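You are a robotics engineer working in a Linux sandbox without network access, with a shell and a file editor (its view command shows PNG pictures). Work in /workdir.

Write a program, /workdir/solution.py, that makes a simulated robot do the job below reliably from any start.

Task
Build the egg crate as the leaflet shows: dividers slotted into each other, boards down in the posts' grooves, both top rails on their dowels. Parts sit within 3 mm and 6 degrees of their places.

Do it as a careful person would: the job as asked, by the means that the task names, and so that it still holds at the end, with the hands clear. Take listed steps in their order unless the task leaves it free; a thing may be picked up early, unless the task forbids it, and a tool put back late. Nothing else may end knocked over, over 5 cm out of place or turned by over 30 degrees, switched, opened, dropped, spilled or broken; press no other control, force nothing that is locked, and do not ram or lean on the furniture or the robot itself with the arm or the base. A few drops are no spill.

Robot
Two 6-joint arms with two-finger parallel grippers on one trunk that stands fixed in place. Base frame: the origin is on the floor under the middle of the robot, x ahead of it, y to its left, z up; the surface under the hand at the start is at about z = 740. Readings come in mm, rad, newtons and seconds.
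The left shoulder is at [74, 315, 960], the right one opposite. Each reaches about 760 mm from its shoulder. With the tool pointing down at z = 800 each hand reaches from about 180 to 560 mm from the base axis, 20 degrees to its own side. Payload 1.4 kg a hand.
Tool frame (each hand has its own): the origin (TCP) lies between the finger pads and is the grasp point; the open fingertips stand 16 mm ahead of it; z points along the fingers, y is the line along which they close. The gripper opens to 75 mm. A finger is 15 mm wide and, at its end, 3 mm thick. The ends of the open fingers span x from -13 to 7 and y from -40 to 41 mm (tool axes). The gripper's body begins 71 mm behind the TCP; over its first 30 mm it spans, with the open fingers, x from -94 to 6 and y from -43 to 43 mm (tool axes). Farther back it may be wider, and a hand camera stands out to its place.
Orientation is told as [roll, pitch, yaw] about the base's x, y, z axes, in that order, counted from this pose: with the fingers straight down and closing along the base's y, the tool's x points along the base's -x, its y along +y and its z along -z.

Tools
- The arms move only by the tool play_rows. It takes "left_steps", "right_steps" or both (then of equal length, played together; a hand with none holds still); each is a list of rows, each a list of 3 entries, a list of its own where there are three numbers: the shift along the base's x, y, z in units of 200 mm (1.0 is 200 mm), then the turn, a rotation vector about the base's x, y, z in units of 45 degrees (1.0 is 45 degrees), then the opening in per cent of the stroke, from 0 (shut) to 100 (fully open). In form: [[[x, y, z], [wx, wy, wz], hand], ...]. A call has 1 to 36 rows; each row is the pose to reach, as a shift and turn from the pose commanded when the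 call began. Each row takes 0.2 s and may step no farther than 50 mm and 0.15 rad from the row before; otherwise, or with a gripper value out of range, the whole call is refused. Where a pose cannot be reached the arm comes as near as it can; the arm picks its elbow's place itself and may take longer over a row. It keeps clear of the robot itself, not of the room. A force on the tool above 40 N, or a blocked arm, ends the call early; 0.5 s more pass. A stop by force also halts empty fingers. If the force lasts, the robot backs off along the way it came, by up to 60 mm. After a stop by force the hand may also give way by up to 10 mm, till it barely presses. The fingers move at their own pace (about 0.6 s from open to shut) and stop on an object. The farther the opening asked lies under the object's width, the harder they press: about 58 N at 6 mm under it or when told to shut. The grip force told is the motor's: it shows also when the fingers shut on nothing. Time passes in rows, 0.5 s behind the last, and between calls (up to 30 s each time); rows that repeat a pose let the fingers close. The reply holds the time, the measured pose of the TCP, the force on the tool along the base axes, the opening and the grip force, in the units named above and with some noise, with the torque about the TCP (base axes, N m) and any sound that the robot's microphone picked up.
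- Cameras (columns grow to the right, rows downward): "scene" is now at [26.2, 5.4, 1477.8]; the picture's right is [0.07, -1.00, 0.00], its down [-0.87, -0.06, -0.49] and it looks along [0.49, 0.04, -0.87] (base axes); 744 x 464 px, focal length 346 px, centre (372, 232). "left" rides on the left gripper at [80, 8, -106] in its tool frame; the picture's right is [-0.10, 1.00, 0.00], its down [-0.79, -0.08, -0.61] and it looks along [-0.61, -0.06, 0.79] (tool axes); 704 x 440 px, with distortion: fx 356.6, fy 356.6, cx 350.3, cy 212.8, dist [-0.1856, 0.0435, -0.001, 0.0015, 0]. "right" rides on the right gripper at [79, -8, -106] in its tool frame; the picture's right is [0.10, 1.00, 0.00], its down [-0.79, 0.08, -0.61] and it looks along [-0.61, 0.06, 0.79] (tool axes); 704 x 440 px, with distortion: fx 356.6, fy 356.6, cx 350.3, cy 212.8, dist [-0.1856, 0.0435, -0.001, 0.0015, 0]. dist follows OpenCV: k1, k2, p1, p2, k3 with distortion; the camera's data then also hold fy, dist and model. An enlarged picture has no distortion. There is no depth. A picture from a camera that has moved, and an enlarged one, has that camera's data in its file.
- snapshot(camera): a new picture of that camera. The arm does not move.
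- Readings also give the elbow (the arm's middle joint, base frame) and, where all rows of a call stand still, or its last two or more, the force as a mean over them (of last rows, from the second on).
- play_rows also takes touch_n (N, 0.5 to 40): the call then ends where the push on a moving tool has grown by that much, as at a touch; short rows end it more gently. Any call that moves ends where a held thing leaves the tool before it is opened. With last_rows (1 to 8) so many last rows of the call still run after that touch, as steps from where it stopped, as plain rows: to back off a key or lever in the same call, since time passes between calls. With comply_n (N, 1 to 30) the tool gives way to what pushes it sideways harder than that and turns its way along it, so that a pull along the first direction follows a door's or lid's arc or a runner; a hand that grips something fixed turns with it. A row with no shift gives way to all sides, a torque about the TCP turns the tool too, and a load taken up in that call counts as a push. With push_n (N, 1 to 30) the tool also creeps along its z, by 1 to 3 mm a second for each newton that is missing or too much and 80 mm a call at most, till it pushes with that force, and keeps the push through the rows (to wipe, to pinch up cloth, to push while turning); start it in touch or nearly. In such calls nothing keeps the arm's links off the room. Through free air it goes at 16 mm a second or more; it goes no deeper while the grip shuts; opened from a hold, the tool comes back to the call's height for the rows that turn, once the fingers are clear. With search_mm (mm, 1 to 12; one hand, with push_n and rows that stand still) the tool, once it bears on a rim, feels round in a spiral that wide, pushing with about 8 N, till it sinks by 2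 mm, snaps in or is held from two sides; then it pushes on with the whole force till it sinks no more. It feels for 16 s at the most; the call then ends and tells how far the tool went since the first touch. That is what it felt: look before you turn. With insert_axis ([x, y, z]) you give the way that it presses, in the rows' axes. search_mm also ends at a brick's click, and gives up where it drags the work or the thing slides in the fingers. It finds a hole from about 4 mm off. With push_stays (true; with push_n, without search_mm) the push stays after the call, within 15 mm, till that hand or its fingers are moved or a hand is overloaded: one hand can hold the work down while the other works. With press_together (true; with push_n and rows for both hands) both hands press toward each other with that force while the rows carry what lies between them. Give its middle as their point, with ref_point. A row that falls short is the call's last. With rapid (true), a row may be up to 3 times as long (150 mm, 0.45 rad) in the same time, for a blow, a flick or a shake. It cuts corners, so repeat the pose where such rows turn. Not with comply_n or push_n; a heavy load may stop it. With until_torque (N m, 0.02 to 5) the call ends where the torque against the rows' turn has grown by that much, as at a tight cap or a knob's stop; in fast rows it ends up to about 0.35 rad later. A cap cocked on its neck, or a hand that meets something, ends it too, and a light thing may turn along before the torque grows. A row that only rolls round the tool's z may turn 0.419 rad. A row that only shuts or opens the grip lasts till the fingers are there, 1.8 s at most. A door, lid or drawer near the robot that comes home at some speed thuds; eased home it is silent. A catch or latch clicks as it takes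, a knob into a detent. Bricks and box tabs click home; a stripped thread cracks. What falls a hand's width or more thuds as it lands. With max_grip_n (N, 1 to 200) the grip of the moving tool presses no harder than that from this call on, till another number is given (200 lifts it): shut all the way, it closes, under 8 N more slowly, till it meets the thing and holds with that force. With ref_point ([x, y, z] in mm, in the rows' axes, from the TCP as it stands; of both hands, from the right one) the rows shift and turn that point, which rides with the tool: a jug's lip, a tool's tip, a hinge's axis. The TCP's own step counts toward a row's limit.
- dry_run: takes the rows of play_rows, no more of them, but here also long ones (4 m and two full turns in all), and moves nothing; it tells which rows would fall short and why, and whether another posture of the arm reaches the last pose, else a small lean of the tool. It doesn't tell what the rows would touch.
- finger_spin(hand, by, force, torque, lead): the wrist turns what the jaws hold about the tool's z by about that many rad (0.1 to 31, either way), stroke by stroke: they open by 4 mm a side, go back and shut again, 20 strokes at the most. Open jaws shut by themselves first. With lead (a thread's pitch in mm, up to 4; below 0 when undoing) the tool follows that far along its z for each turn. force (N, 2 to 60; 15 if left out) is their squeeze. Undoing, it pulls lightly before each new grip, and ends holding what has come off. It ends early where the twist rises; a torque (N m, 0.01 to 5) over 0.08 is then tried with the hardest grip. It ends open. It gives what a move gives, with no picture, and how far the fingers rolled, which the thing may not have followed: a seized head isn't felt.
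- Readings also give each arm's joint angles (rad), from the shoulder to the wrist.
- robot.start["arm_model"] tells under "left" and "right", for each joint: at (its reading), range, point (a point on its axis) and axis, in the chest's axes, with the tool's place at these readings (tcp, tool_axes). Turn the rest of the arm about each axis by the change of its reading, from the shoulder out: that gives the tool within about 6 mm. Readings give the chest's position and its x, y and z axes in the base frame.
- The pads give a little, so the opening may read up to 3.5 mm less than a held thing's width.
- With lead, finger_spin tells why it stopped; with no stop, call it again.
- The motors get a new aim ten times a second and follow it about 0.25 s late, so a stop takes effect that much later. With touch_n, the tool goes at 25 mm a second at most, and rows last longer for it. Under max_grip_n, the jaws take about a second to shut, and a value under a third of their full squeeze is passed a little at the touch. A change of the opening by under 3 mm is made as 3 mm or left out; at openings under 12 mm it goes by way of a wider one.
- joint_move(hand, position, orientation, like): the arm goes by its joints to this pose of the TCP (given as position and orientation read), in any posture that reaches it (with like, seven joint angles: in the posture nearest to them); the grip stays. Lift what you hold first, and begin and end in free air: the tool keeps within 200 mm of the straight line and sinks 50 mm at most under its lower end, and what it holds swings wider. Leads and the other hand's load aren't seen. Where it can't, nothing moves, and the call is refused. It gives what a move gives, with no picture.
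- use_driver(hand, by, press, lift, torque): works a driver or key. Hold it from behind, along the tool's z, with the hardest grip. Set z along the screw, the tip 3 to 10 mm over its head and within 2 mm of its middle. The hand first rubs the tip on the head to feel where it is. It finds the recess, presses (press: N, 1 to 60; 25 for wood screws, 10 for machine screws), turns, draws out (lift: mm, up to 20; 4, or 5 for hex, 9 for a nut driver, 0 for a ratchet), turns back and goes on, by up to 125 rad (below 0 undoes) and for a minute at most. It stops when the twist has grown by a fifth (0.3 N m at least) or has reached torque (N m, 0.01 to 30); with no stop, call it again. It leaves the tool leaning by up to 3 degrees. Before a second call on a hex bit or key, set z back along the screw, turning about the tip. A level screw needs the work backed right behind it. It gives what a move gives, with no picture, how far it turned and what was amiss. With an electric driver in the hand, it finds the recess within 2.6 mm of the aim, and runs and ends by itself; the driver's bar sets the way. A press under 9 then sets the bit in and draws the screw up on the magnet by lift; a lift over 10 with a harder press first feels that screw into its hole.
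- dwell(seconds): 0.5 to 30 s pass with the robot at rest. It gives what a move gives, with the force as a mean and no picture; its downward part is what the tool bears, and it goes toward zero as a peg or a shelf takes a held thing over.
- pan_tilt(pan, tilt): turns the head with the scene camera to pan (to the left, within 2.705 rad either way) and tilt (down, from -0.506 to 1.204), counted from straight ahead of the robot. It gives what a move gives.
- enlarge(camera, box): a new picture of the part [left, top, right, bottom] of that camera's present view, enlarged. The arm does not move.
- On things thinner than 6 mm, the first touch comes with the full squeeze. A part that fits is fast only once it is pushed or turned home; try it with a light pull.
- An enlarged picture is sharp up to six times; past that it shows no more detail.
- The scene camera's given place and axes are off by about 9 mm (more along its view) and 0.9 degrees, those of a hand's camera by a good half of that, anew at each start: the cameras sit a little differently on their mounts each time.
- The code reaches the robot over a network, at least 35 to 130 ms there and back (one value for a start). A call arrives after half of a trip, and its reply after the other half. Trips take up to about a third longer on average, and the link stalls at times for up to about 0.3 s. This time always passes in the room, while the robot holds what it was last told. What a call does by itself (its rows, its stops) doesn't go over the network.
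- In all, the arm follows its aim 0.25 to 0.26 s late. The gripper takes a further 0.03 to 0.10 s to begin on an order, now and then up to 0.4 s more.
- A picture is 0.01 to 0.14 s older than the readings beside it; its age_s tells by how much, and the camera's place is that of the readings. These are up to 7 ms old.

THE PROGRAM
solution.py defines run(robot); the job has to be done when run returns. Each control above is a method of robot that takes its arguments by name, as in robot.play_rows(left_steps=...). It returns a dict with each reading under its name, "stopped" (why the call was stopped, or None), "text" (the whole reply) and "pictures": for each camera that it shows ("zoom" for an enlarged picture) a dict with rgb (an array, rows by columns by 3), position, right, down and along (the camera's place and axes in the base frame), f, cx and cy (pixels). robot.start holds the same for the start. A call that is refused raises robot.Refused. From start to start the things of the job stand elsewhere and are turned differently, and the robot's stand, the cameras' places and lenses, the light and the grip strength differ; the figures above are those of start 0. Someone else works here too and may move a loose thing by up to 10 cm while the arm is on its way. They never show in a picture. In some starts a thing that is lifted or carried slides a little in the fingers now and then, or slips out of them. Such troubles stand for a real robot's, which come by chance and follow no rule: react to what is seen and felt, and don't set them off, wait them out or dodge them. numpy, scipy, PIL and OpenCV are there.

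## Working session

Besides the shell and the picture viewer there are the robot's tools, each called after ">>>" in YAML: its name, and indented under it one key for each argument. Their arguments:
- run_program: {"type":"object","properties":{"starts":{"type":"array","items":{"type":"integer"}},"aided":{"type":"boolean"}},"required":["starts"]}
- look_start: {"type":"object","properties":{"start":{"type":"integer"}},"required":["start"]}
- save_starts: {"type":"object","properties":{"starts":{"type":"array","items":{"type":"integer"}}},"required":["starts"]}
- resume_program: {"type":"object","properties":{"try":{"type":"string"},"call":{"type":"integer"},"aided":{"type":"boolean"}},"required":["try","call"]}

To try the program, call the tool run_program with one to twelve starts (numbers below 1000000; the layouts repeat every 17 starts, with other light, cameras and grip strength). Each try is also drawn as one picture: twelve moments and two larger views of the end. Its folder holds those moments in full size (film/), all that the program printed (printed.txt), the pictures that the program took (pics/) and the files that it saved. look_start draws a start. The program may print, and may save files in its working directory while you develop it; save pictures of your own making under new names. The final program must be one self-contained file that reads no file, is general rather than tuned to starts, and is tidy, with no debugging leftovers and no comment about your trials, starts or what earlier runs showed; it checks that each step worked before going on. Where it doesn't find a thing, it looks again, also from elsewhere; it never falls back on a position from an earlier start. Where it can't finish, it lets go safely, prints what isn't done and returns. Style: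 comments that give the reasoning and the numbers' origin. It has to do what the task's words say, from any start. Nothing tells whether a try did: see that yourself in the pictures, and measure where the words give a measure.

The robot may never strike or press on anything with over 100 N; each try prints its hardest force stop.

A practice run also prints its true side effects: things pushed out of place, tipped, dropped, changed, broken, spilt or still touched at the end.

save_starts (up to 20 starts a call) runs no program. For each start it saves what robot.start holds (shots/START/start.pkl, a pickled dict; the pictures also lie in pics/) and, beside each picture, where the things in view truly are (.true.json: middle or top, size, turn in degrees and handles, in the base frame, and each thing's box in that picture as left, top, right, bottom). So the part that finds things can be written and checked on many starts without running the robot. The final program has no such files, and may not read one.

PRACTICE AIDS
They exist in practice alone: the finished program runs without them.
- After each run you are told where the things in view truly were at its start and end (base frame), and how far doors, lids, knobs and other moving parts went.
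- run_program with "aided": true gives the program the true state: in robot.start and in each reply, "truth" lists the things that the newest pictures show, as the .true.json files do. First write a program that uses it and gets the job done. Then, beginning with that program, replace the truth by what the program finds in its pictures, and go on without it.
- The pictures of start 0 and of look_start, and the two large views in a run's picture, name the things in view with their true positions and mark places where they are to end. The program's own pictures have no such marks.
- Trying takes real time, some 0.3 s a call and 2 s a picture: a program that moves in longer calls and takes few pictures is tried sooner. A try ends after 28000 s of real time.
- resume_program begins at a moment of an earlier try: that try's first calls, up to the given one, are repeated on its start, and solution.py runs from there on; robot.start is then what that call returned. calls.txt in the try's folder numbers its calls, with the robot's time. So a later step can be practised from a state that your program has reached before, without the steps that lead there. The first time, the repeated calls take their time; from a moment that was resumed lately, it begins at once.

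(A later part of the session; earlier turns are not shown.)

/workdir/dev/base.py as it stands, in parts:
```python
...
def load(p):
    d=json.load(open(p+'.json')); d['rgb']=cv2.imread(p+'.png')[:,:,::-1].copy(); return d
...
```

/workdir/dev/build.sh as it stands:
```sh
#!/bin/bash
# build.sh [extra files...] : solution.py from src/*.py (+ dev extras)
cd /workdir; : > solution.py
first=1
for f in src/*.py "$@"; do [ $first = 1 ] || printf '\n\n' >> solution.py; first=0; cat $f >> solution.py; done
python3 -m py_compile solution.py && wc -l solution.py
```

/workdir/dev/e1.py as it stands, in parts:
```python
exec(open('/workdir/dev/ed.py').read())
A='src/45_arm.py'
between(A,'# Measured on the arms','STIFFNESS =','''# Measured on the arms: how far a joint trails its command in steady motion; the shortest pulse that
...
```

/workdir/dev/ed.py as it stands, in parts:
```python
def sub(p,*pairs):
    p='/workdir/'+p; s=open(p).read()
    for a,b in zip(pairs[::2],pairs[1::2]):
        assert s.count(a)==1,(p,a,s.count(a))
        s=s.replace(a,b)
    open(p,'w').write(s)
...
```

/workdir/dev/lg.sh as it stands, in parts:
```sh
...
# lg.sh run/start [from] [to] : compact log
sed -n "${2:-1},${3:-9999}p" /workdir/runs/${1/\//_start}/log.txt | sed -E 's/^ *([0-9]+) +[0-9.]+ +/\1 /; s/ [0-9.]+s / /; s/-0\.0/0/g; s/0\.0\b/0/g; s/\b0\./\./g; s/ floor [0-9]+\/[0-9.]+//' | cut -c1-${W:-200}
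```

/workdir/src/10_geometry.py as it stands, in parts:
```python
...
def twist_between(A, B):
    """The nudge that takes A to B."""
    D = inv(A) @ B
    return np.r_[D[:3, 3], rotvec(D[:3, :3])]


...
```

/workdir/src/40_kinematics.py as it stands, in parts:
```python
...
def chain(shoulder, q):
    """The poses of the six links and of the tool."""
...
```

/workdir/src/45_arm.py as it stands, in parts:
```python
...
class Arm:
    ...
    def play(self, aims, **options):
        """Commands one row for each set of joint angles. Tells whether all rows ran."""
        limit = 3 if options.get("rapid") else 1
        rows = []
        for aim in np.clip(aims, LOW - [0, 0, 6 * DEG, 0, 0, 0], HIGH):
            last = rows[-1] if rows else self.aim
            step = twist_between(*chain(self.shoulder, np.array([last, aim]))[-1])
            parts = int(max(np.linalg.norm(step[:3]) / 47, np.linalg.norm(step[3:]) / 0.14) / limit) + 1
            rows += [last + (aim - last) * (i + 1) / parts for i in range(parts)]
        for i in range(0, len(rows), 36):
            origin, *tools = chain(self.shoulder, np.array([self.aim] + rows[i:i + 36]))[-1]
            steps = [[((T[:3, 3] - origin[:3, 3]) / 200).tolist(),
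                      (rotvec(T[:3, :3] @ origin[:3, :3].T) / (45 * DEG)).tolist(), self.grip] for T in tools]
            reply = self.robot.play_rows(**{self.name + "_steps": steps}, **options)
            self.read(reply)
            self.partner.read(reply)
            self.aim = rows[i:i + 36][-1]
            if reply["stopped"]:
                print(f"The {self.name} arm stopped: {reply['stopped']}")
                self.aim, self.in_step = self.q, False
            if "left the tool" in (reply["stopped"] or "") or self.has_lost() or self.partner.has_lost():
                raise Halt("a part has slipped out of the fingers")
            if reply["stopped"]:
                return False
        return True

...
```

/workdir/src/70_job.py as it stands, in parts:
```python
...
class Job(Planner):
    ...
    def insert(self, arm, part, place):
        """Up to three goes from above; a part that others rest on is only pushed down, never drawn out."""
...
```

```bash
cd /workdir && cat dev/ed.py dev/ev.py dev/st.py && for s in 7 8 13 15 17 20 21 26; do echo "== $s"; grep -E "INDUCED|RAISED|seat |found |END|RETREAT" runs/021_start$s/log.txt | sed -E 's/^ *([0-9]+) +[0-9.]+ +/\1 /' | cut -c1-110 | head -14; done
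```

```text
def sub(p,*pairs):
    p='/workdir/'+p; s=open(p).read()
    for a,b in zip(pairs[::2],pairs[1::2]):
        assert s.count(a)==1,(p,a,s.count(a))
        s=s.replace(a,b)
    open(p,'w').write(s)
def between(p,a,b,new):
    """replace from the start of a up to (not including) b"""
    p='/workdir/'+p; s=open(p).read()
    assert s.count(a)==1,(p,a,s.count(a))
    i=s.index(a); j=s.index(b,i+1) if b else len(s)
    open(p,'w').write(s[:i]+new+s[j:])
import sys,re,glob
# ev.py run/start [from_call to_call]: event summary
for a in [x for x in sys.argv[1:] if '/' in x]:
    rng=[int(x) for x in sys.argv[1:] if '/' not in x]+[0,99999][len([x for x in sys.argv[1:] if '/' not in x]):]
    print('==',a); out=''
    for l in open(glob.glob('/workdir/runs/'+a.replace('/','_start'))[0]+'/log.txt'):
        m=re.match(r' *(\d+) +([\d.]+) +(.*)',l)
        if not m: out+='\n'+l.rstrip(); continue
        c,t,r=int(m[1]),m[2],m[3]
        if not rng[0]<=c<=rng[1]: continue
        def sh(s): return re.sub(r'\b0\.','.',re.sub(r'-?\b0\.0\b','0',s))
        if r.startswith('pick'): out+=f'\n{c} {r}:'
        elif r.startswith('look#'):
            n=re.match(r'look#(\d+)',r)[1]
            if 'AT' in r: out+=f' #{n}'+sh(r.split('AT')[1])
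            lo=[s for s in re.findall(r'\d+/(0\.\d+)',r) if float(s)<.55]
            if lo: out+=f' (#{n} low {min(lo)})'
        elif r.startswith('settle'):
            m=re.search(r'(\d+) pulses -> ([\d.inf]+)',r)
            if int(m[1])>5: out+=f' <{m[1]}p {m[2]}>'
        elif r.startswith('insert') and 'RAISED' not in r: out+=' |I'
        elif r.startswith('swing'): out+=' v'
        elif r.startswith('let_go'): out+=' |L'
        elif r.startswith('gripped'): out+=' '+r.split(' q')[0][8:]
        elif r.startswith('seek'): out+=' {'+sh(r[11:])+'}'
        elif r.split()[0] in('thread','lowered','grip','watch','park','insert','prepare','find_kit','kit','fingers','left','right') and 'RAISED' not in r: pass
        else: out+=f'\n  !{c} '+r[:200]
    print(out)
import sys,cv2,numpy as np
# st.py run scale n1 n2 ... : stack look overlays
d=sys.argv[1]; s=float(sys.argv[2]); ims=[]
import glob
d=glob.glob('/workdir/runs/'+d.replace('/','_start'))[0]
for n in sys.argv[3:]:
    im=cv2.resize(cv2.imread(d+'/look%03d.jpg'%int(n)),None,fx=s,fy=s,interpolation=cv2.INTER_AREA); cv2.putText(im,n,(3,18),0,.6,(0,255,255),2); ims.append(im)
W=max(i.shape[1] for i in ims)
cv2.imwrite('/workdir/dev/a.png',np.vstack([cv2.copyMakeBorder(i,0,0,0,W-i.shape[1],0) for i in ims]))
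== 7
47 INDUCED DROP long divider [252.3 288.4 875.8]
50 insert RAISED Halt a part has slipped out of the fingers
68 seat long divider NO not entered
68 found long divider [236.1 287.1 804.2] up [5.0 -4.4 -7.5] on None
96 grip RAISED Halt the fingers did not get round the long divider
114 seat long divider NO not entered
114 found long divider [234.3 282.9 778.5] up [0.6 -4.1 -9.1] on short stand
160 look RAISED Changed the long divider is not where it was
192 look RAISED Changed the long divider is not where it was
212 look RAISED Changed the long divider is not where it was
225 set_aside RAISED Halt there is no room to lay the long divider aside
226 park RAISED Halt the left arm has no free way
227 park RAISED Halt the left arm has no free way
228 park RAISED Halt the left arm has no free way
== 8
130 INDUCED DROP long divider [340.0 362.0 796.8]
133 insert RAISED Halt a part has slipped out of the fingers
151 seat long divider NO not entered
151 found long divider [348.6 343.4 805.5] up [3.0 -1.7 -9.4] on short stand
151 advance RAISED Halt there is no room to bring the short stand within reach
165 seat long divider NO not entered
165 found long divider [342.8 359.6 773.5] up [0.0 2.6 9.7] on short stand
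232 seat long divider OK [1.0 -0.3 0.1 0.2 0.0 0.0]
256 INDUCED DROP long divider [409.1 257.2 859.4]
259 insert RAISED Halt a part has slipped out of the fingers
277 seat long divider NO not entered
277 found long divider [412.7 191.1 742.0] up [0.0 10.0 0.0] on None
379 seat long divider OK [0.3 -0.4 0.2 -0.9 0.1 -0.0]
481 seat cross divider OK [0.4 -0.9 0.3 -0.8 0.0 -0.2]
== 13
47 INDUCED DROP top rail [380.4 -498.6 839.1]
50 put_down RAISED Halt a part has slipped out of the fingers
66 seat top rail NO not entered
66 found top rail [382.0 -491.5 760.9] up [-0.5 0.6 10.0] on None
125 INDUCED DROP long divider [311.7 348.2 837.6]
128 insert RAISED Halt a part has slipped out of the fingers
146 seat long divider NO not entered
146 found long divider [278.3 360.9 742.0] up [0.0 10.0 0.0] on None
184 grip RAISED Halt the fingers did not get round the long divider
227 grip RAISED Halt the fingers did not get round the long divider
270 grip RAISED Halt the fingers did not get round the long divider
277 look RAISED Changed the short stand is not where it was
279 look RAISED Changed the post block is not where it was
314 grip RAISED Halt the fingers did not get round the long divider
== 15
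75 INDUCED DROP long divider [338.2 -21.7 793.6]
78 insert RAISED Halt a part has slipped out of the fingers
96 seat long divider NO not entered
96 found long divider [338.3 -26.3 780.5] up [0.4 -0.4 -10.0] on floor
120 look RAISED Changed the floor is not where it was
128 look RAISED Changed the floor is not where it was
260 seat long divider OK [-0.2 0.2 0.2 0.0 0.0 0.2]
273 look RAISED Changed the long divider is not where it was
290 seat long divider NO not entered
290 found long divider [304.3 308.8 779.5] up [1.2 3.8 9.2] on None
365 seat long divider OK [1.4 0.4 0.3 0.2 -0.1 0.0]
694 RETREAT
834 RETREAT
1042 RETREAT
== 17
43 INDUCED DROP top rail [439.0 -418.1 837.6]
46 put_down RAISED Halt a part has slipped out of the fingers
62 seat top rail NO not entered
62 found top rail [437.5 -413.3 754.4] up [0.1 0.0 10.0] on None
191 seat long divider OK [-0.8 -0.1 0.2 -0.2 -0.0 0.1]
211 INDUCED DROP long divider [477.9 154.8 844.8]
214 insert RAISED Halt a part has slipped out of the fingers
233 seat long divider NO not entered
233 found long divider [479.6 211.3 742.0] up [0.0 -10.0 0.0] on None
345 seat long divider OK [-0.8 -0.3 0.2 -0.1 0.2 0.0]
504 seat cross divider OK [0.1 -1.1 -0.6 -0.4 0.3 -0.2]
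526 INDUCED DROP cross divider [514.2 -238.3 807.1]
529 insert RAISED Halt a part has slipped out of the fingers
547 seat cross divider NO not entered
== 20
119 INDUCED DROP long divider [410.1 33.4 818.3]
122 insert RAISED Halt a part has slipped out of the fingers
140 seat long divider NO not entered
140 found long divider [409.4 31.9 783.8] up [0.0 0.1 10.0] on floor
207 seat long divider OK [0.8 0.2 0.4 0.2 0.0 0.0]
263 seat long divider OK [-0.5 -0.2 0.3 -0.0 0.0 -0.0]
288 INDUCED DROP cross divider [444.7 -283.6 847.4]
291 insert RAISED Halt a part has slipped out of the fingers
309 seat cross divider NO not entered
309 found cross divider [709.5 -157.6 799.2] up [6.5 -6.9 3.0] on None
332 grip RAISED Halt the fingers closed to 0.0 mm on the cross divider
365 grip RAISED Halt the fingers closed to 0.0 mm on the cross divider
403 grip RAISED Halt the fingers closed to 0.0 mm on the cross divider
414 look RAISED Changed the long stand is not where it was
== 21
153 seat long divider OK [0.7 0.1 0.4 -0.2 -0.1 -0.0]
214 seat long divider OK [1.1 0.2 0.2 -0.2 -0.0 0.0]
238 INDUCED DROP cross divider [419.3 -210.5 849.8]
241 insert RAISED Halt a part has slipped out of the fingers
259 seat cross divider NO not entered
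259 found cross divider [420.0 -210.9 765.0] up [0.0 0.0 10.0] on None
378 seat cross divider OK [0.1 -0.1 0.1 0.2 -0.1 0.1]
399 INDUCED DROP cross divider [430.3 -347.2 807.2]
402 insert RAISED Halt a part has slipped out of the fingers
406 park RAISED Halt the left arm met something on its way
422 seat cross divider NO not entered
422 found cross divider [452.6 -357.3 771.5] up [0.2 -8.5 5.3] on long stand
444 find_fallen RAISED Halt the cross divider could not be found
473 find_fallen RAISED Halt the cross divider could not be found
== 26
234 seat long divider OK [-1.3 -0.2 0.4 -0.2 -0.0 0.3]
298 seat long divider OK [-0.7 -0.0 0.4 4.0 0.0 -0.0]
324 INDUCED DROP cross divider [346.0 -225.0 828.1]
327 insert RAISED Halt a part has slipped out of the fingers
345 seat cross divider NO not entered
345 found cross divider [381.1 -213.9 773.5] up [-0.2 5.1 8.6] on long stand
351 seat cross divider NO not entered
351 found cross divider [376.3 -214.2 770.0] up [0.1 -5.7 8.2] on long stand
408 grip RAISED Halt the fingers closed to 7.0 mm on the cross divider
545 RETREAT
652 RETREAT
804 RETREAT
811 insert RAISED Halt the cross divider does not go in
830 seat cross divider NO not entered
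```

```bash
cd /workdir; ls shots | head -3; ls shots/0/pics; python3 -c "
import json;d=json.load(open('shots/0/pics/000_scene.true.json'));print(str(d)[:1500])"; ls runs | tail -3; ls runs/021_start7 | grep -v look | head -30
```

```text
0
1
10
000_left.json
000_left.png
000_left.true.json
000_right.json
000_right.png
000_right.true.json
000_scene.json
000_scene.png
000_scene.true.json
{'time_s': 0.0, 'things': [{'name': 'egg crate floor', 'centre': [575.0, 7.0, 754.0], 'size': [250.0, 198.0, 28.0], 'yaw': -137.0, 'tilt': 0, 'foot_top_z': [740.0, 768.0], 'box': [327, 143, 446, 244]}, {'name': 'corner post', 'centre': [679.0, 398.0, 790.0], 'size': [24.0, 24.0, 97.0], 'yaw': 162.0, 'tilt': 0, 'foot_top_z': [742.0, 839.0], 'box': [234, 127, 254, 154]}, {'name': 'corner post', 'centre': [660.0, 343.0, 790.0], 'size': [24.0, 24.0, 97.0], 'yaw': 72.0, 'tilt': 0, 'foot_top_z': [742.0, 839.0], 'box': [253, 133, 272, 160]}, {'name': 'corner post', 'centre': [642.0, 288.0, 790.0], 'size': [24.0, 24.0, 97.0], 'yaw': 162.0, 'tilt': 0, 'foot_top_z': [742.0, 839.0], 'box': [272, 139, 290, 166]}, {'name': 'corner post', 'centre': [624.0, 233.0, 790.0], 'size': [24.0, 24.0, 97.0], 'yaw': 72.0, 'tilt': 0, 'foot_top_z': [742.0, 839.0], 'box': [292, 146, 309, 173]}, {'name': 'long divider', 'centre': [355.0, 359.0, 773.0], 'size': [200.0, 4.0, 50.0], 'yaw': -113.0, 'tilt': 0, 'foot_top_z': [748.0, 798.0], 'box': [189, 228, 267, 274]}, {'name': 'long side board', 'centre': [425.0, 330.0, 782.0], 'size': [197.0, 6.0, 68.0], 'yaw': -113.0, 'tilt': 0, 'foot_top_z': [748.0, 816.0], 'box': [208, 199, 285, 247]}, {'name': 'end board', 'centre': [550.0, -244.0, 782.0], 'size': [145.0, 6.0, 68.0], 'yaw': -81.0, 'tilt': 0, 'foot_top_z': [748.0, 816.0], 'box': [454, 184, 519, 206]}, {'name': 'top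 rail', 'centre': [376.0, -256.0, 747.0], 'size': [188.0, 24.0, 14.0], 'yaw': -87.0, 'tilt'
021_start26
021_start7
021_start8
calls.txt
film
film.png
loc001.jpg
loc001.pkl
loc002.jpg
loc002.pkl
loc003.jpg
loc003.pkl
loc004.jpg
loc004.pkl
log.txt
pics
printed.txt
pulses.txt
solution.py
```

```bash
cd /workdir && cat > /tmp/e.py <<'E'
import sys; sys.path.insert(0,'/workdir/dev')
from ed import *
between('src/45_arm.py','            step = twist_between(*chain(self.shoulder, np.array([last, aim]))[-1])','        for i in range(0, len(rows), 36):',
'''            for parts in count(1):
                between = np.linspace(last, aim, parts + 1)
                tools = chain(self.shoulder, between)[-1]
                steps = np.array([twist_between(A, B) for A, B in zip(tools, tools[1:])])
                if (np.linalg.norm(steps.reshape(-1, 2, 3), axis=2) < limit).all():
                    break
            rows += list(between[1:])
''')
sub('src/45_arm.py','limit = 3 if options.get("rapid") else 1','limit = np.array([47, 0.14]) * (3 if options.get("rapid") else 1)  # a little under what a row may step',
 'for parts in count(1):','for parts in range(1, 100):')
E
python3 /tmp/e.py && dev/build.sh dev/hook.py && df -h /workdir | tail -1 && du -sh runs
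```

```text
2659 solution.py
/dev/vda        252G  6.7G   75G   9% /
5.2G	runs
```

>>> run_program:
  starts: [14,16,23,24,27,28,29,30,31,32]

```text
start 14: the program ran to its end; ended at 1075 s after 723 calls; force stops 0; side effects: crate post2 is still touched; picture: runs/022_start14/film.png
truly, at the start (base frame, mm): egg crate floor middle [475.0, 48.0, 754.0], turned 32.0 degrees; corner post middle [561.0, 463.0, 790.0], turned -172.0 degrees; corner post middle [569.0, 406.0, 790.0], turned 98.0 degrees; corner post middle [576.0, 348.0, 790.0], turned -172.0 degrees; corner post middle [584.0, 291.0, 790.0], turned 98.0 degrees; long divider middle [277.0, 377.0, 773.0], turned -71.0 degrees; long side board middle [348.0, 402.0, 782.0], turned -71.0 degrees; end board middle [611.0, -201.0, 782.0], turned -85.0 degrees; top rail middle [256.0, -200.0, 747.0], turned 88.0 degrees; long divider middle [312.0, 389.0, 773.0], turned -71.0 degrees; long side board middle [384.0, 415.0, 782.0], turned -71.0 degrees; end board middle [648.0, -198.0, 782.0], turned -85.0 degrees; top rail middle [412.0, -323.0, 747.0], turned 99.0 degrees; cross divider middle [497.0, -211.0, 773.0], turned -85.0 degrees; cross divider middle [535.0, -208.0, 773.0], turned -85.0 degrees; cross divider middle [573.0, -205.0, 773.0], turned -85.0 degrees
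truly, at the end (base frame, mm): egg crate floor middle [388.0, -8.0, 754.0], turned -47.0 degrees; corner post middle [517.0, -30.0, 792.0], turned 134.0 degrees; corner post middle [565.0, 407.0, 790.0], turned 98.0 degrees; corner post middle [302.0, 572.0, 865.0], turned -95.0 degrees; corner post middle [582.0, 293.0, 790.0], turned 98.0 degrees; long divider middle [368.0, -26.0, 783.0], turned -47.0 degrees; long side board middle [348.0, 402.0, 782.0], turned -71.0 degrees; end board middle [610.0, -202.0, 782.0], turned -85.0 degrees; top rail middle [256.0, -200.0, 747.0], turned 88.0 degrees; long divider middle [406.0, 10.0, 783.0], turned 133.0 degrees; long side board middle [384.0, 415.0, 782.0], turned -71.0 degrees; end board middle [648.0, -198.0, 782.0], turned -85.0 degrees; top rail middle [412.0, -323.0, 747.0], turned 99.0 degrees; cross divider middle [387.0, -8.0, 783.0], turned -137.0 degrees; cross divider middle [352.0, 29.0, 783.0], turned -137.0 degrees; cross divider middle [422.0, -47.0, 783.0], turned -137.0 degrees
Trouble: things have moved
Trouble: things have moved
The left arm stopped: stopped in row 10 (left hand): the arm was blocked; the commanded pose is now the measured one
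Trouble: the left arm met something on its way
Trouble: the left arm has no free way
Trouble: the left arm has no free way
Trouble: the left arm has no free way
Trouble: the left arm has no free way
Trouble: the left arm has no free way
Trouble: the left arm has no free way
Trouble: the left arm has no free way
Trouble: the left arm has no free way
Trouble: the left arm has no free way
Trouble: the left arm has no free way
Trouble: the left arm has no free way
Not built in: 3 post, 2 side board, 2 end board, 2 top rail

start 16: the program ran to its end; ended at 1698 s after 1516 calls; force stops 0; side effects: none; picture: runs/022_start16/film.png
truly, at the start (base frame, mm): egg crate floor middle [531.0, 50.0, 754.0], turned 138.0 degrees; corner post middle [652.0, 444.0, 790.0], turned 157.0 degrees; corner post middle [630.0, 390.0, 790.0], turned 67.0 degrees; corner post middle [607.0, 337.0, 790.0], turned 157.0 degrees; corner post middle [585.0, 283.0, 790.0], turned 67.0 degrees; long divider middle [314.0, 386.0, 773.0], turned -105.0 degrees; long side board middle [388.0, 366.0, 782.0], turned -105.0 degrees; end board middle [572.0, -247.0, 782.0], turned -106.0 degrees; top rail middle [285.0, -231.0, 747.0], turned -95.0 degrees; long divider middle [351.0, 376.0, 773.0], turned -105.0 degrees; long side board middle [425.0, 357.0, 782.0], turned -105.0 degrees; end board middle [608.0, -257.0, 782.0], turned -106.0 degrees; top rail middle [362.0, -296.0, 747.0], turned -104.0 degrees; cross divider middle [462.0, -216.0, 773.0], turned -106.0 degrees; cross divider middle [499.0, -226.0, 773.0], turned -106.0 degrees; cross divider middle [535.0, -236.0, 773.0], turned -106.0 degrees
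truly, at the end (base frame, mm): egg crate floor middle [419.0, 26.0, 754.0], turned 135.0 degrees; corner post middle [401.0, 157.0, 792.0], turned -135.0 degrees; corner post middle [436.0, -104.0, 792.0], turned 45.0 degrees; corner post middle [549.0, 7.0, 792.0], turned 134.0 degrees; corner post middle [288.0, 45.0, 792.0], turned -45.0 degrees; long divider middle [438.0, 44.0, 783.0], turned 135.0 degrees; long side board middle [475.0, 82.0, 792.0], turned 135.0 degrees; end board middle [344.0, 101.0, 792.0], turned -135.0 degrees; top rail middle [492.0, -48.0, 835.0], turned -135.0 degrees; long divider middle [401.0, 8.0, 783.0], turned 135.0 degrees; long side board middle [362.0, -29.0, 792.0], turned 135.0 degrees; end board middle [492.0, -48.0, 792.0], turned -135.0 degrees; top rail middle [344.0, 101.0, 835.0], turned -135.0 degrees; cross divider middle [419.0, 26.0, 783.0], turned -135.0 degrees; cross divider middle [456.0, -11.0, 783.0], turned -135.0 degrees; cross divider middle [382.0, 63.0, 783.0], turned -135.0 degrees
The crate is built.

start 23: the program ran to its end; ended at 1915 s after 1660 calls; force stops 0; side effects: none; picture: runs/022_start23/film.png
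truly, at the start (base frame, mm): egg crate floor middle [525.0, 60.0, 754.0], turned -86.0 degrees; corner post middle [538.0, 302.0, 790.0], turned 164.0 degrees; corner post middle [521.0, 246.0, 790.0], turned 74.0 degrees; long divider middle [309.0, 401.0, 773.0], turned -108.0 degrees; long side board middle [381.0, 378.0, 782.0], turned -108.0 degrees; end board middle [639.0, -190.0, 782.0], turned -73.0 degrees; top rail middle [323.0, 104.0, 747.0], turned 80.0 degrees; long divider middle [345.0, 389.0, 773.0], turned -108.0 degrees; long side board middle [417.0, 366.0, 782.0], turned -108.0 degrees; end board middle [675.0, -179.0, 782.0], turned -73.0 degrees; top rail middle [404.0, -181.0, 747.0], turned -111.0 degrees; cross divider middle [530.0, -224.0, 773.0], turned -73.0 degrees; cross divider middle [566.0, -212.0, 773.0], turned -73.0 degrees; cross divider middle [602.0, -201.0, 773.0], turned -73.0 degrees; short slotted stand middle [363.0, 383.0, 751.0], turned -108.0 degrees; post block middle [546.0, 330.0, 748.0], turned -106.0 degrees
truly, at the end (base frame, mm): egg crate floor middle [378.0, 6.0, 754.0], turned -90.0 degrees; corner post middle [457.0, -99.0, 792.0], turned 89.0 degrees; corner post middle [299.0, -99.0, 792.0], turned 0.0 degrees; corner post middle [456.0, 111.0, 792.0], turned -180.0 degrees; corner post middle [298.0, 110.0, 792.0], turned -90.0 degrees; long divider middle [403.0, 7.0, 783.0], turned 90.0 degrees; long side board middle [456.0, 6.0, 792.0], turned 90.0 degrees; end board middle [377.0, -99.0, 792.0], turned 0.0 degrees; top rail middle [377.0, 110.0, 835.0], turned 0.0 degrees; long divider middle [351.0, 7.0, 783.0], turned 90.0 degrees; long side board middle [299.0, 5.0, 792.0], turned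 90.0 degrees; end board middle [377.0, 110.0, 792.0], turned 0.0 degrees; top rail middle [377.0, -99.0, 835.0], turned 180.0 degrees; cross divider middle [378.0, -45.0, 783.0], turned -1.0 degrees; cross divider middle [378.0, 7.0, 783.0], turned 0.0 degrees; cross divider middle [377.0, 58.0, 783.0], turned 0.0 degrees
The left arm stopped: stopped in row 7 (left hand): the held thing left the tool; the commanded pose is now the measured one
Trouble: a part has slipped out of the fingers
The crate is built.

start 24: the program ran to its end; ended at 7206 s after 6359 calls; force stops 0; side effects: none; picture: runs/022_start24/film.png
truly, at the start (base frame, mm): egg crate floor middle [373.0, 35.0, 754.0], turned -178.0 degrees; corner post middle [503.0, 356.0, 790.0], turned 64.0 degrees; corner post middle [477.0, 304.0, 790.0], turned 154.0 degrees; corner post middle [452.0, 251.0, 790.0], turned 64.0 degrees; long divider middle [238.0, 274.0, 773.0], turned -61.0 degrees; long side board middle [305.0, 310.0, 782.0], turned -61.0 degrees; end board middle [490.0, -203.0, 782.0], turned -74.0 degrees; top rail middle [200.0, -284.0, 747.0], turned 76.0 degrees; long divider middle [272.0, 292.0, 773.0], turned -61.0 degrees; long side board middle [338.0, 328.0, 782.0], turned -61.0 degrees; end board middle [526.0, -192.0, 782.0], turned -74.0 degrees; top rail middle [291.0, -192.0, 747.0], turned -95.0 degrees; cross divider middle [380.0, -235.0, 773.0], turned -74.0 degrees; cross divider middle [417.0, -224.0, 773.0], turned -74.0 degrees; cross divider middle [453.0, -213.0, 773.0], turned -74.0 degrees; short slotted stand middle [288.0, 301.0, 751.0], turned -61.0 degrees
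truly, at the end (base frame, mm): egg crate floor middle [373.0, 36.0, 754.0], turned -178.0 degrees; corner post middle [481.0, -39.0, 792.0], turned 95.0 degrees; corner post middle [271.0, -47.0, 792.0], turned 2.0 degrees; corner post middle [475.0, 119.0, 792.0], turned 180.0 degrees; corner post middle [265.0, 111.0, 792.0], turned -88.0 degrees; long divider middle [425.0, 64.0, 783.0], turned 3.0 degrees; long side board middle [375.0, -43.0, 792.0], turned 2.0 degrees; end board middle [340.0, -545.0, 743.0], turned -14.0 degrees; top rail middle [200.0, -284.0, 747.0], turned 76.0 degrees; long divider middle [426.0, 12.0, 783.0], turned 3.0 degrees; long side board middle [369.0, 115.0, 792.0], turned 3.0 degrees; end board middle [268.0, 31.0, 792.0], turned -88.0 degrees; top rail middle [291.0, -192.0, 747.0], turned -95.0 degrees; cross divider middle [374.0, 35.0, 783.0], turned 92.0 degrees; cross divider middle [321.0, 34.0, 783.0], turned 93.0 degrees; cross divider middle [426.0, 38.0, 783.0], turned 92.0 degrees
Trouble: the cross divider does not go in
Trouble: the end board does not go in
Trouble: the end board does not go in
Trouble: the end board does not go in
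Trouble: the end board does not go in
Trouble: the end board does not go in
Trouble: the end board does not go in
Trouble: the end board does not go in
Trouble: the end board does not go in
Trouble: the end board does not go in
Trouble: the end board does not go in
Trouble: the end board does not go in
Trouble: the end board does not go in
Trouble: the end board does not go in
Not built in: 1 end board, 2 top rail

start 27: the program ran to its end; ended at 4879 s after 4172 calls; force stops 0; side effects: none; picture: runs/022_start27/film.png
truly, at the start (base frame, mm): egg crate floor middle [534.0, 45.0, 754.0], turned 96.0 degrees; corner post middle [618.0, 423.0, 790.0], turned -162.0 degrees; corner post middle [636.0, 368.0, 790.0], turned 108.0 degrees; corner post middle [654.0, 313.0, 790.0], turned -162.0 degrees; corner post middle [673.0, 258.0, 790.0], turned 108.0 degrees; long divider middle [325.0, 361.0, 773.0], turned -97.0 degrees; long side board middle [401.0, 351.0, 782.0], turned -97.0 degrees; end board middle [561.0, -245.0, 782.0], turned -93.0 degrees; top rail middle [295.0, -166.0, 747.0], turned -97.0 degrees; long divider middle [363.0, 356.0, 773.0], turned -97.0 degrees; long side board middle [439.0, 347.0, 782.0], turned -97.0 degrees; end board middle [599.0, -247.0, 782.0], turned -93.0 degrees; top rail middle [369.0, -175.0, 747.0], turned -88.0 degrees; cross divider middle [447.0, -240.0, 773.0], turned -93.0 degrees; cross divider middle [485.0, -242.0, 773.0], turned -93.0 degrees; cross divider middle [523.0, -243.0, 773.0], turned -93.0 degrees
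truly, at the end (base frame, mm): egg crate floor middle [408.0, 67.0, 754.0], turned 164.0 degrees; corner post middle [618.0, 423.0, 790.0], turned -162.0 degrees; corner post middle [636.0, 368.0, 790.0], turned 108.0 degrees; corner post middle [654.0, 313.0, 790.0], turned -162.0 degrees; corner post middle [673.0, 258.0, 790.0], turned 108.0 degrees; long divider middle [380.0, 52.0, 783.0], turned 164.0 degrees; long side board middle [401.0, 351.0, 782.0], turned -97.0 degrees; end board middle [561.0, -245.0, 782.0], turned -93.0 degrees; top rail middle [295.0, -166.0, 747.0], turned -97.0 degrees; long divider middle [416.0, 96.0, 783.0], turned 164.0 degrees; long side board middle [439.0, 347.0, 782.0], turned -97.0 degrees; end board middle [599.0, -247.0, 782.0], turned -93.0 degrees; top rail middle [369.0, -175.0, 747.0], turned -88.0 degrees; cross divider middle [455.0, 606.0, 765.0], turned -150.0 degrees; cross divider middle [485.0, -242.0, 773.0], turned -93.0 degrees; cross divider middle [523.0, -243.0, 773.0], turned -93.0 degrees
Trouble: the cross divider does not go in
Trouble: the cross divider does not go in
Trouble: the cross divider does not go in
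Trouble: the cross divider does not go in
Trouble: the cross divider does not go in
Trouble: the cross divider does not go in
Trouble: things have moved
Trouble: the cross divider does not go in
Trouble: the cross divider does not go in
Trouble: Matrix is not positive definite
Trouble: Matrix is not positive definite
Trouble: Matrix is not positive definite
Trouble: Matrix is not positive definite
Trouble: Matrix is not positive definite
Not built in: 3 cross divider, 4 post, 2 side board, 2 end board, 2 top rail

start 28: the program ran to its end; ended at 1646 s after 1482 calls; force stops 0; side effects: none; picture: runs/022_start28/film.png
truly, at the start (base frame, mm): egg crate floor middle [487.0, -45.0, 754.0], turned 37.0 degrees; corner post middle [522.0, 352.0, 790.0], turned 173.0 degrees; corner post middle [514.0, 294.0, 790.0], turned 83.0 degrees; corner post middle [507.0, 237.0, 790.0], turned 173.0 degrees; corner post middle [500.0, 179.0, 790.0], turned 83.0 degrees; long divider middle [309.0, 291.0, 773.0], turned -75.0 degrees; long side board middle [383.0, 311.0, 782.0], turned -75.0 degrees; end board middle [627.0, -305.0, 782.0], turned -71.0 degrees; top rail middle [353.0, -343.0, 747.0], turned 166.0 degrees; long divider middle [346.0, 301.0, 773.0], turned -75.0 degrees; long side board middle [420.0, 321.0, 782.0], turned -75.0 degrees; end board middle [663.0, -293.0, 782.0], turned -71.0 degrees; top rail middle [280.0, -71.0, 747.0], turned -81.0 degrees; cross divider middle [519.0, -342.0, 773.0], turned -71.0 degrees; cross divider middle [555.0, -330.0, 773.0], turned -71.0 degrees; cross divider middle [591.0, -318.0, 773.0], turned -71.0 degrees
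truly, at the end (base frame, mm): egg crate floor middle [370.0, 2.0, 754.0], turned 91.0 degrees; corner post middle [452.0, -102.0, 792.0], turned 91.0 degrees; corner post middle [293.0, -105.0, 792.0], turned 1.0 degrees; corner post middle [447.0, 108.0, 792.0], turned -177.0 degrees; corner post middle [289.0, 105.0, 792.0], turned -89.0 degrees; long divider middle [397.0, 2.0, 783.0], turned -89.0 degrees; long side board middle [450.0, 3.0, 792.0], turned -89.0 degrees; end board middle [368.0, 107.0, 792.0], turned 1.0 degrees; top rail middle [368.0, 106.0, 835.0], turned -179.0 degrees; long divider middle [345.0, 1.0, 783.0], turned -89.0 degrees; long side board middle [291.0, 0.0, 792.0], turned -89.0 degrees; end board middle [372.0, -104.0, 792.0], turned 1.0 degrees; top rail middle [372.0, -103.0, 835.0], turned -179.0 degrees; cross divider middle [372.0, -50.0, 783.0], turned 2.0 degrees; cross divider middle [371.0, 2.0, 783.0], turned 1.0 degrees; cross divider middle [370.0, 54.0, 783.0], turned 1.0 degrees
The crate is built.

start 29: the program ran to its end; ended at 1638 s after 1464 calls; force stops 0; side effects: none; picture: runs/022_start29/film.png
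truly, at the start (base frame, mm): egg crate floor middle [512.0, 48.0, 754.0], turned 159.0 degrees; corner post middle [587.0, 444.0, 790.0], turned -151.0 degrees; corner post middle [642.0, 342.0, 790.0], turned -151.0 degrees; corner post middle [670.0, 291.0, 790.0], turned 119.0 degrees; long divider middle [343.0, 296.0, 773.0], turned -57.0 degrees; long side board middle [406.0, 338.0, 782.0], turned -57.0 degrees; end board middle [561.0, -184.0, 782.0], turned -78.0 degrees; top rail middle [289.0, -168.0, 747.0], turned -99.0 degrees; long divider middle [374.0, 317.0, 773.0], turned -57.0 degrees; long side board middle [438.0, 359.0, 782.0], turned -57.0 degrees; end board middle [598.0, -176.0, 782.0], turned -78.0 degrees; top rail middle [373.0, -227.0, 747.0], turned -99.0 degrees; cross divider middle [450.0, -209.0, 773.0], turned -78.0 degrees; cross divider middle [487.0, -201.0, 773.0], turned -78.0 degrees; cross divider middle [524.0, -193.0, 773.0], turned -78.0 degrees; short slotted stand middle [390.0, 328.0, 751.0], turned -57.0 degrees
truly, at the end (base frame, mm): egg crate floor middle [414.0, 48.0, 754.0], turned 153.0 degrees; corner post middle [357.0, 167.0, 792.0], turned -116.0 degrees; corner post middle [470.0, -70.0, 792.0], turned 63.0 degrees; corner post middle [543.0, 70.0, 792.0], turned 153.0 degrees; corner post middle [284.0, 26.0, 792.0], turned -27.0 degrees; long divider middle [402.0, 25.0, 783.0], turned -27.0 degrees; long side board middle [377.0, -22.0, 792.0], turned -27.0 degrees; end board middle [320.0, 96.0, 792.0], turned -118.0 degrees; top rail middle [507.0, 0.0, 835.0], turned -118.0 degrees; long divider middle [426.0, 71.0, 783.0], turned -27.0 degrees; long side board middle [449.0, 119.0, 792.0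], turned -27.0 degrees; end board middle [506.0, 0.0, 792.0], turned -118.0 degrees; top rail middle [320.0, 96.0, 835.0], turned -117.0 degrees; cross divider middle [414.0, 48.0, 783.0], turned -118.0 degrees; cross divider middle [460.0, 24.0, 783.0], turned -118.0 degrees; cross divider middle [368.0, 72.0, 783.0], turned -118.0 degrees
Trouble: the top rail is not where it was
The crate is built.

start 30: the program ran to its end; ended at 1470 s after 1361 calls; force stops 0; side effects: none; picture: runs/022_start30/film.png
truly, at the start (base frame, mm): egg crate floor middle [467.0, 25.0, 754.0], turned 94.0 degrees; corner post middle [632.0, 420.0, 790.0], turned 170.0 degrees; corner post middle [612.0, 306.0, 790.0], turned 170.0 degrees; corner post middle [602.0, 249.0, 790.0], turned 80.0 degrees; long divider middle [313.0, 351.0, 773.0], turned -109.0 degrees; long side board middle [385.0, 327.0, 782.0], turned -109.0 degrees; end board middle [538.0, -217.0, 782.0], turned -83.0 degrees; top rail middle [373.0, -225.0, 747.0], turned -89.0 degrees; long divider middle [349.0, 339.0, 773.0], turned -109.0 degrees; long side board middle [421.0, 315.0, 782.0], turned -109.0 degrees; end board middle [576.0, -212.0, 782.0], turned -83.0 degrees; top rail middle [700.0, -180.0, 747.0], turned 72.0 degrees; cross divider middle [425.0, -231.0, 773.0], turned -83.0 degrees; cross divider middle [463.0, -226.0, 773.0], turned -83.0 degrees; cross divider middle [501.0, -221.0, 773.0], turned -83.0 degrees; short slotted stand middle [367.0, 333.0, 751.0], turned -109.0 degrees
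truly, at the end (base frame, mm): egg crate floor middle [424.0, 19.0, 754.0], turned 134.0 degrees; corner post middle [554.0, 0.0, 792.0], turned 134.0 degrees; corner post middle [441.0, -111.0, 792.0], turned 44.0 degrees; corner post middle [407.0, 150.0, 792.0], turned -136.0 degrees; corner post middle [294.0, 39.0, 792.0], turned -45.0 degrees; long divider middle [443.0, 37.0, 783.0], turned 135.0 degrees; long side board middle [480.0, 75.0, 792.0], turned 135.0 degrees; end board middle [497.0, -56.0, 792.0], turned -136.0 degrees; top rail middle [351.0, 95.0, 835.0], turned -136.0 degrees; long divider middle [406.0, 1.0, 783.0], turned 135.0 degrees; long side board middle [367.0, -36.0, 792.0], turned 135.0 degrees; end board middle [350.0, 94.0, 792.0], turned -136.0 degrees; top rail middle [497.0, -56.0, 835.0], turned 44.0 degrees; cross divider middle [425.0, 19.0, 783.0], turned -136.0 degrees; cross divider middle [461.0, -18.0, 783.0], turned -136.0 degrees; cross divider middle [388.0, 56.0, 783.0], turned -135.0 degrees
The crate is built.

start 31: the program ran to its end; ended at 1606 s after 1416 calls; force stops 0; side effects: none; picture: runs/022_start31/film.png
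truly, at the start (base frame, mm): egg crate floor middle [475.0, 48.0, 754.0], turned 32.0 degrees; corner post middle [561.0, 463.0, 790.0], turned -172.0 degrees; corner post middle [569.0, 406.0, 790.0], turned 98.0 degrees; corner post middle [584.0, 291.0, 790.0], turned 98.0 degrees; long divider middle [277.0, 377.0, 773.0], turned -71.0 degrees; long side board middle [348.0, 402.0, 782.0], turned -71.0 degrees; end board middle [611.0, -201.0, 782.0], turned -85.0 degrees; top rail middle [256.0, -200.0, 747.0], turned 88.0 degrees; long divider middle [312.0, 389.0, 773.0], turned -71.0 degrees; long side board middle [384.0, 415.0, 782.0], turned -71.0 degrees; end board middle [648.0, -198.0, 782.0], turned -85.0 degrees; top rail middle [412.0, -323.0, 747.0], turned 99.0 degrees; cross divider middle [497.0, -211.0, 773.0], turned -85.0 degrees; cross divider middle [535.0, -208.0, 773.0], turned -85.0 degrees; cross divider middle [573.0, -205.0, 773.0], turned -85.0 degrees; short slotted stand middle [330.0, 396.0, 751.0], turned -71.0 degrees
truly, at the end (base frame, mm): egg crate floor middle [368.0, 12.0, 754.0], turned -45.0 degrees; corner post middle [498.0, -7.0, 792.0], turned 135.0 degrees; corner post middle [238.0, 30.0, 792.0], turned -45.0 degrees; corner post middle [350.0, 142.0, 792.0], turned -135.0 degrees; corner post middle [386.0, -119.0, 792.0], turned 45.0 degrees; long divider middle [387.0, 30.0, 783.0], turned -45.0 degrees; long side board middle [423.0, 67.0, 792.0], turned -45.0 degrees; end board middle [442.0, -63.0, 792.0], turned -135.0 degrees; top rail middle [442.0, -63.0, 835.0], turned 45.0 degrees; long divider middle [349.0, -7.0, 783.0], turned -45.0 degrees; long side board middle [311.0, -44.0, 792.0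], turned -45.0 degrees; end board middle [293.0, 86.0, 792.0], turned -135.0 degrees; top rail middle [294.0, 87.0, 835.0], turned -135.0 degrees; cross divider middle [368.0, 11.0, 783.0], turned -135.0 degrees; cross divider middle [404.0, -26.0, 783.0], turned -135.0 degrees; cross divider middle [331.0, 48.0, 783.0], turned -135.0 degrees
The crate is built.

start 32: the program ran to its end; ended at 6596 s after 6258 calls; force stops 0; side effects: none; picture: runs/022_start32/film.png
truly, at the start (base frame, mm): egg crate floor middle [304.0, 22.0, 754.0], turned 0.0 degrees; corner post middle [534.0, 347.0, 790.0], turned -163.0 degrees; corner post middle [568.0, 236.0, 790.0], turned -163.0 degrees; corner post middle [585.0, 180.0, 790.0], turned 107.0 degrees; long divider middle [263.0, 298.0, 773.0], turned -84.0 degrees; long side board middle [339.0, 306.0, 782.0], turned -84.0 degrees; end board middle [514.0, -250.0, 782.0], turned -114.0 degrees; top rail middle [201.0, -326.0, 747.0], turned 88.0 degrees; long divider middle [301.0, 302.0, 773.0], turned -84.0 degrees; long side board middle [377.0, 309.0, 782.0], turned -84.0 degrees; end board middle [548.0, -265.0, 782.0], turned -114.0 degrees; top rail middle [312.0, -320.0, 747.0], turned 90.0 degrees; cross divider middle [409.0, -204.0, 773.0], turned -114.0 degrees; cross divider middle [444.0, -219.0, 773.0], turned -114.0 degrees; cross divider middle [479.0, -234.0, 773.0], turned -114.0 degrees; short slotted stand middle [320.0, 304.0, 751.0], turned -84.0 degrees
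truly, at the end (base frame, mm): egg crate floor middle [349.0, 14.0, 754.0], turned -3.0 degrees; corner post middle [240.0, -60.0, 792.0], turned -3.0 degrees; corner post middle [248.0, 98.0, 792.0], turned -93.0 degrees; corner post middle [458.0, 87.0, 792.0], turned 178.0 degrees; corner post middle [450.0, -71.0, 792.0], turned -3.0 degrees; long divider middle [348.0, -12.0, 783.0], turned -3.0 degrees; long side board middle [470.0, 529.0, 774.0], turned -76.0 degrees; end board middle [513.0, -249.0, 782.0], turned -114.0 degrees; top rail middle [201.0, -326.0, 747.0], turned 88.0 degrees; long divider middle [350.0, 40.0, 783.0], turned -3.0 degrees; long side board middle [353.0, 93.0, 792.0], turned -3.0 degrees; end board middle [548.0, -265.0, 782.0], turned -114.0 degrees; top rail middle [312.0, -320.0, 747.0], turned 90.0 degrees; cross divider middle [349.0, 14.0, 783.0], turned -93.0 degrees; cross divider middle [297.0, 17.0, 783.0], turned -93.0 degrees; cross divider middle [401.0, 11.0, 783.0], turned -93.0 degrees
Trouble: the side board does not go in
Trouble: the side board does not go in
Trouble: the side board does not go in
Trouble: the side board does not go in
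Trouble: the side board does not go in
Trouble: the side board does not go in
Trouble: the side board does not go in
Trouble: the side board does not go in
Trouble: the side board does not go in
Trouble: the side board does not go in
Trouble: the side board does not go in
Trouble: the side board does not go in
Trouble: the side board does not go in
Trouble: the side board does not go in
Not built in: 1 side board, 2 end board, 2 top rail
```

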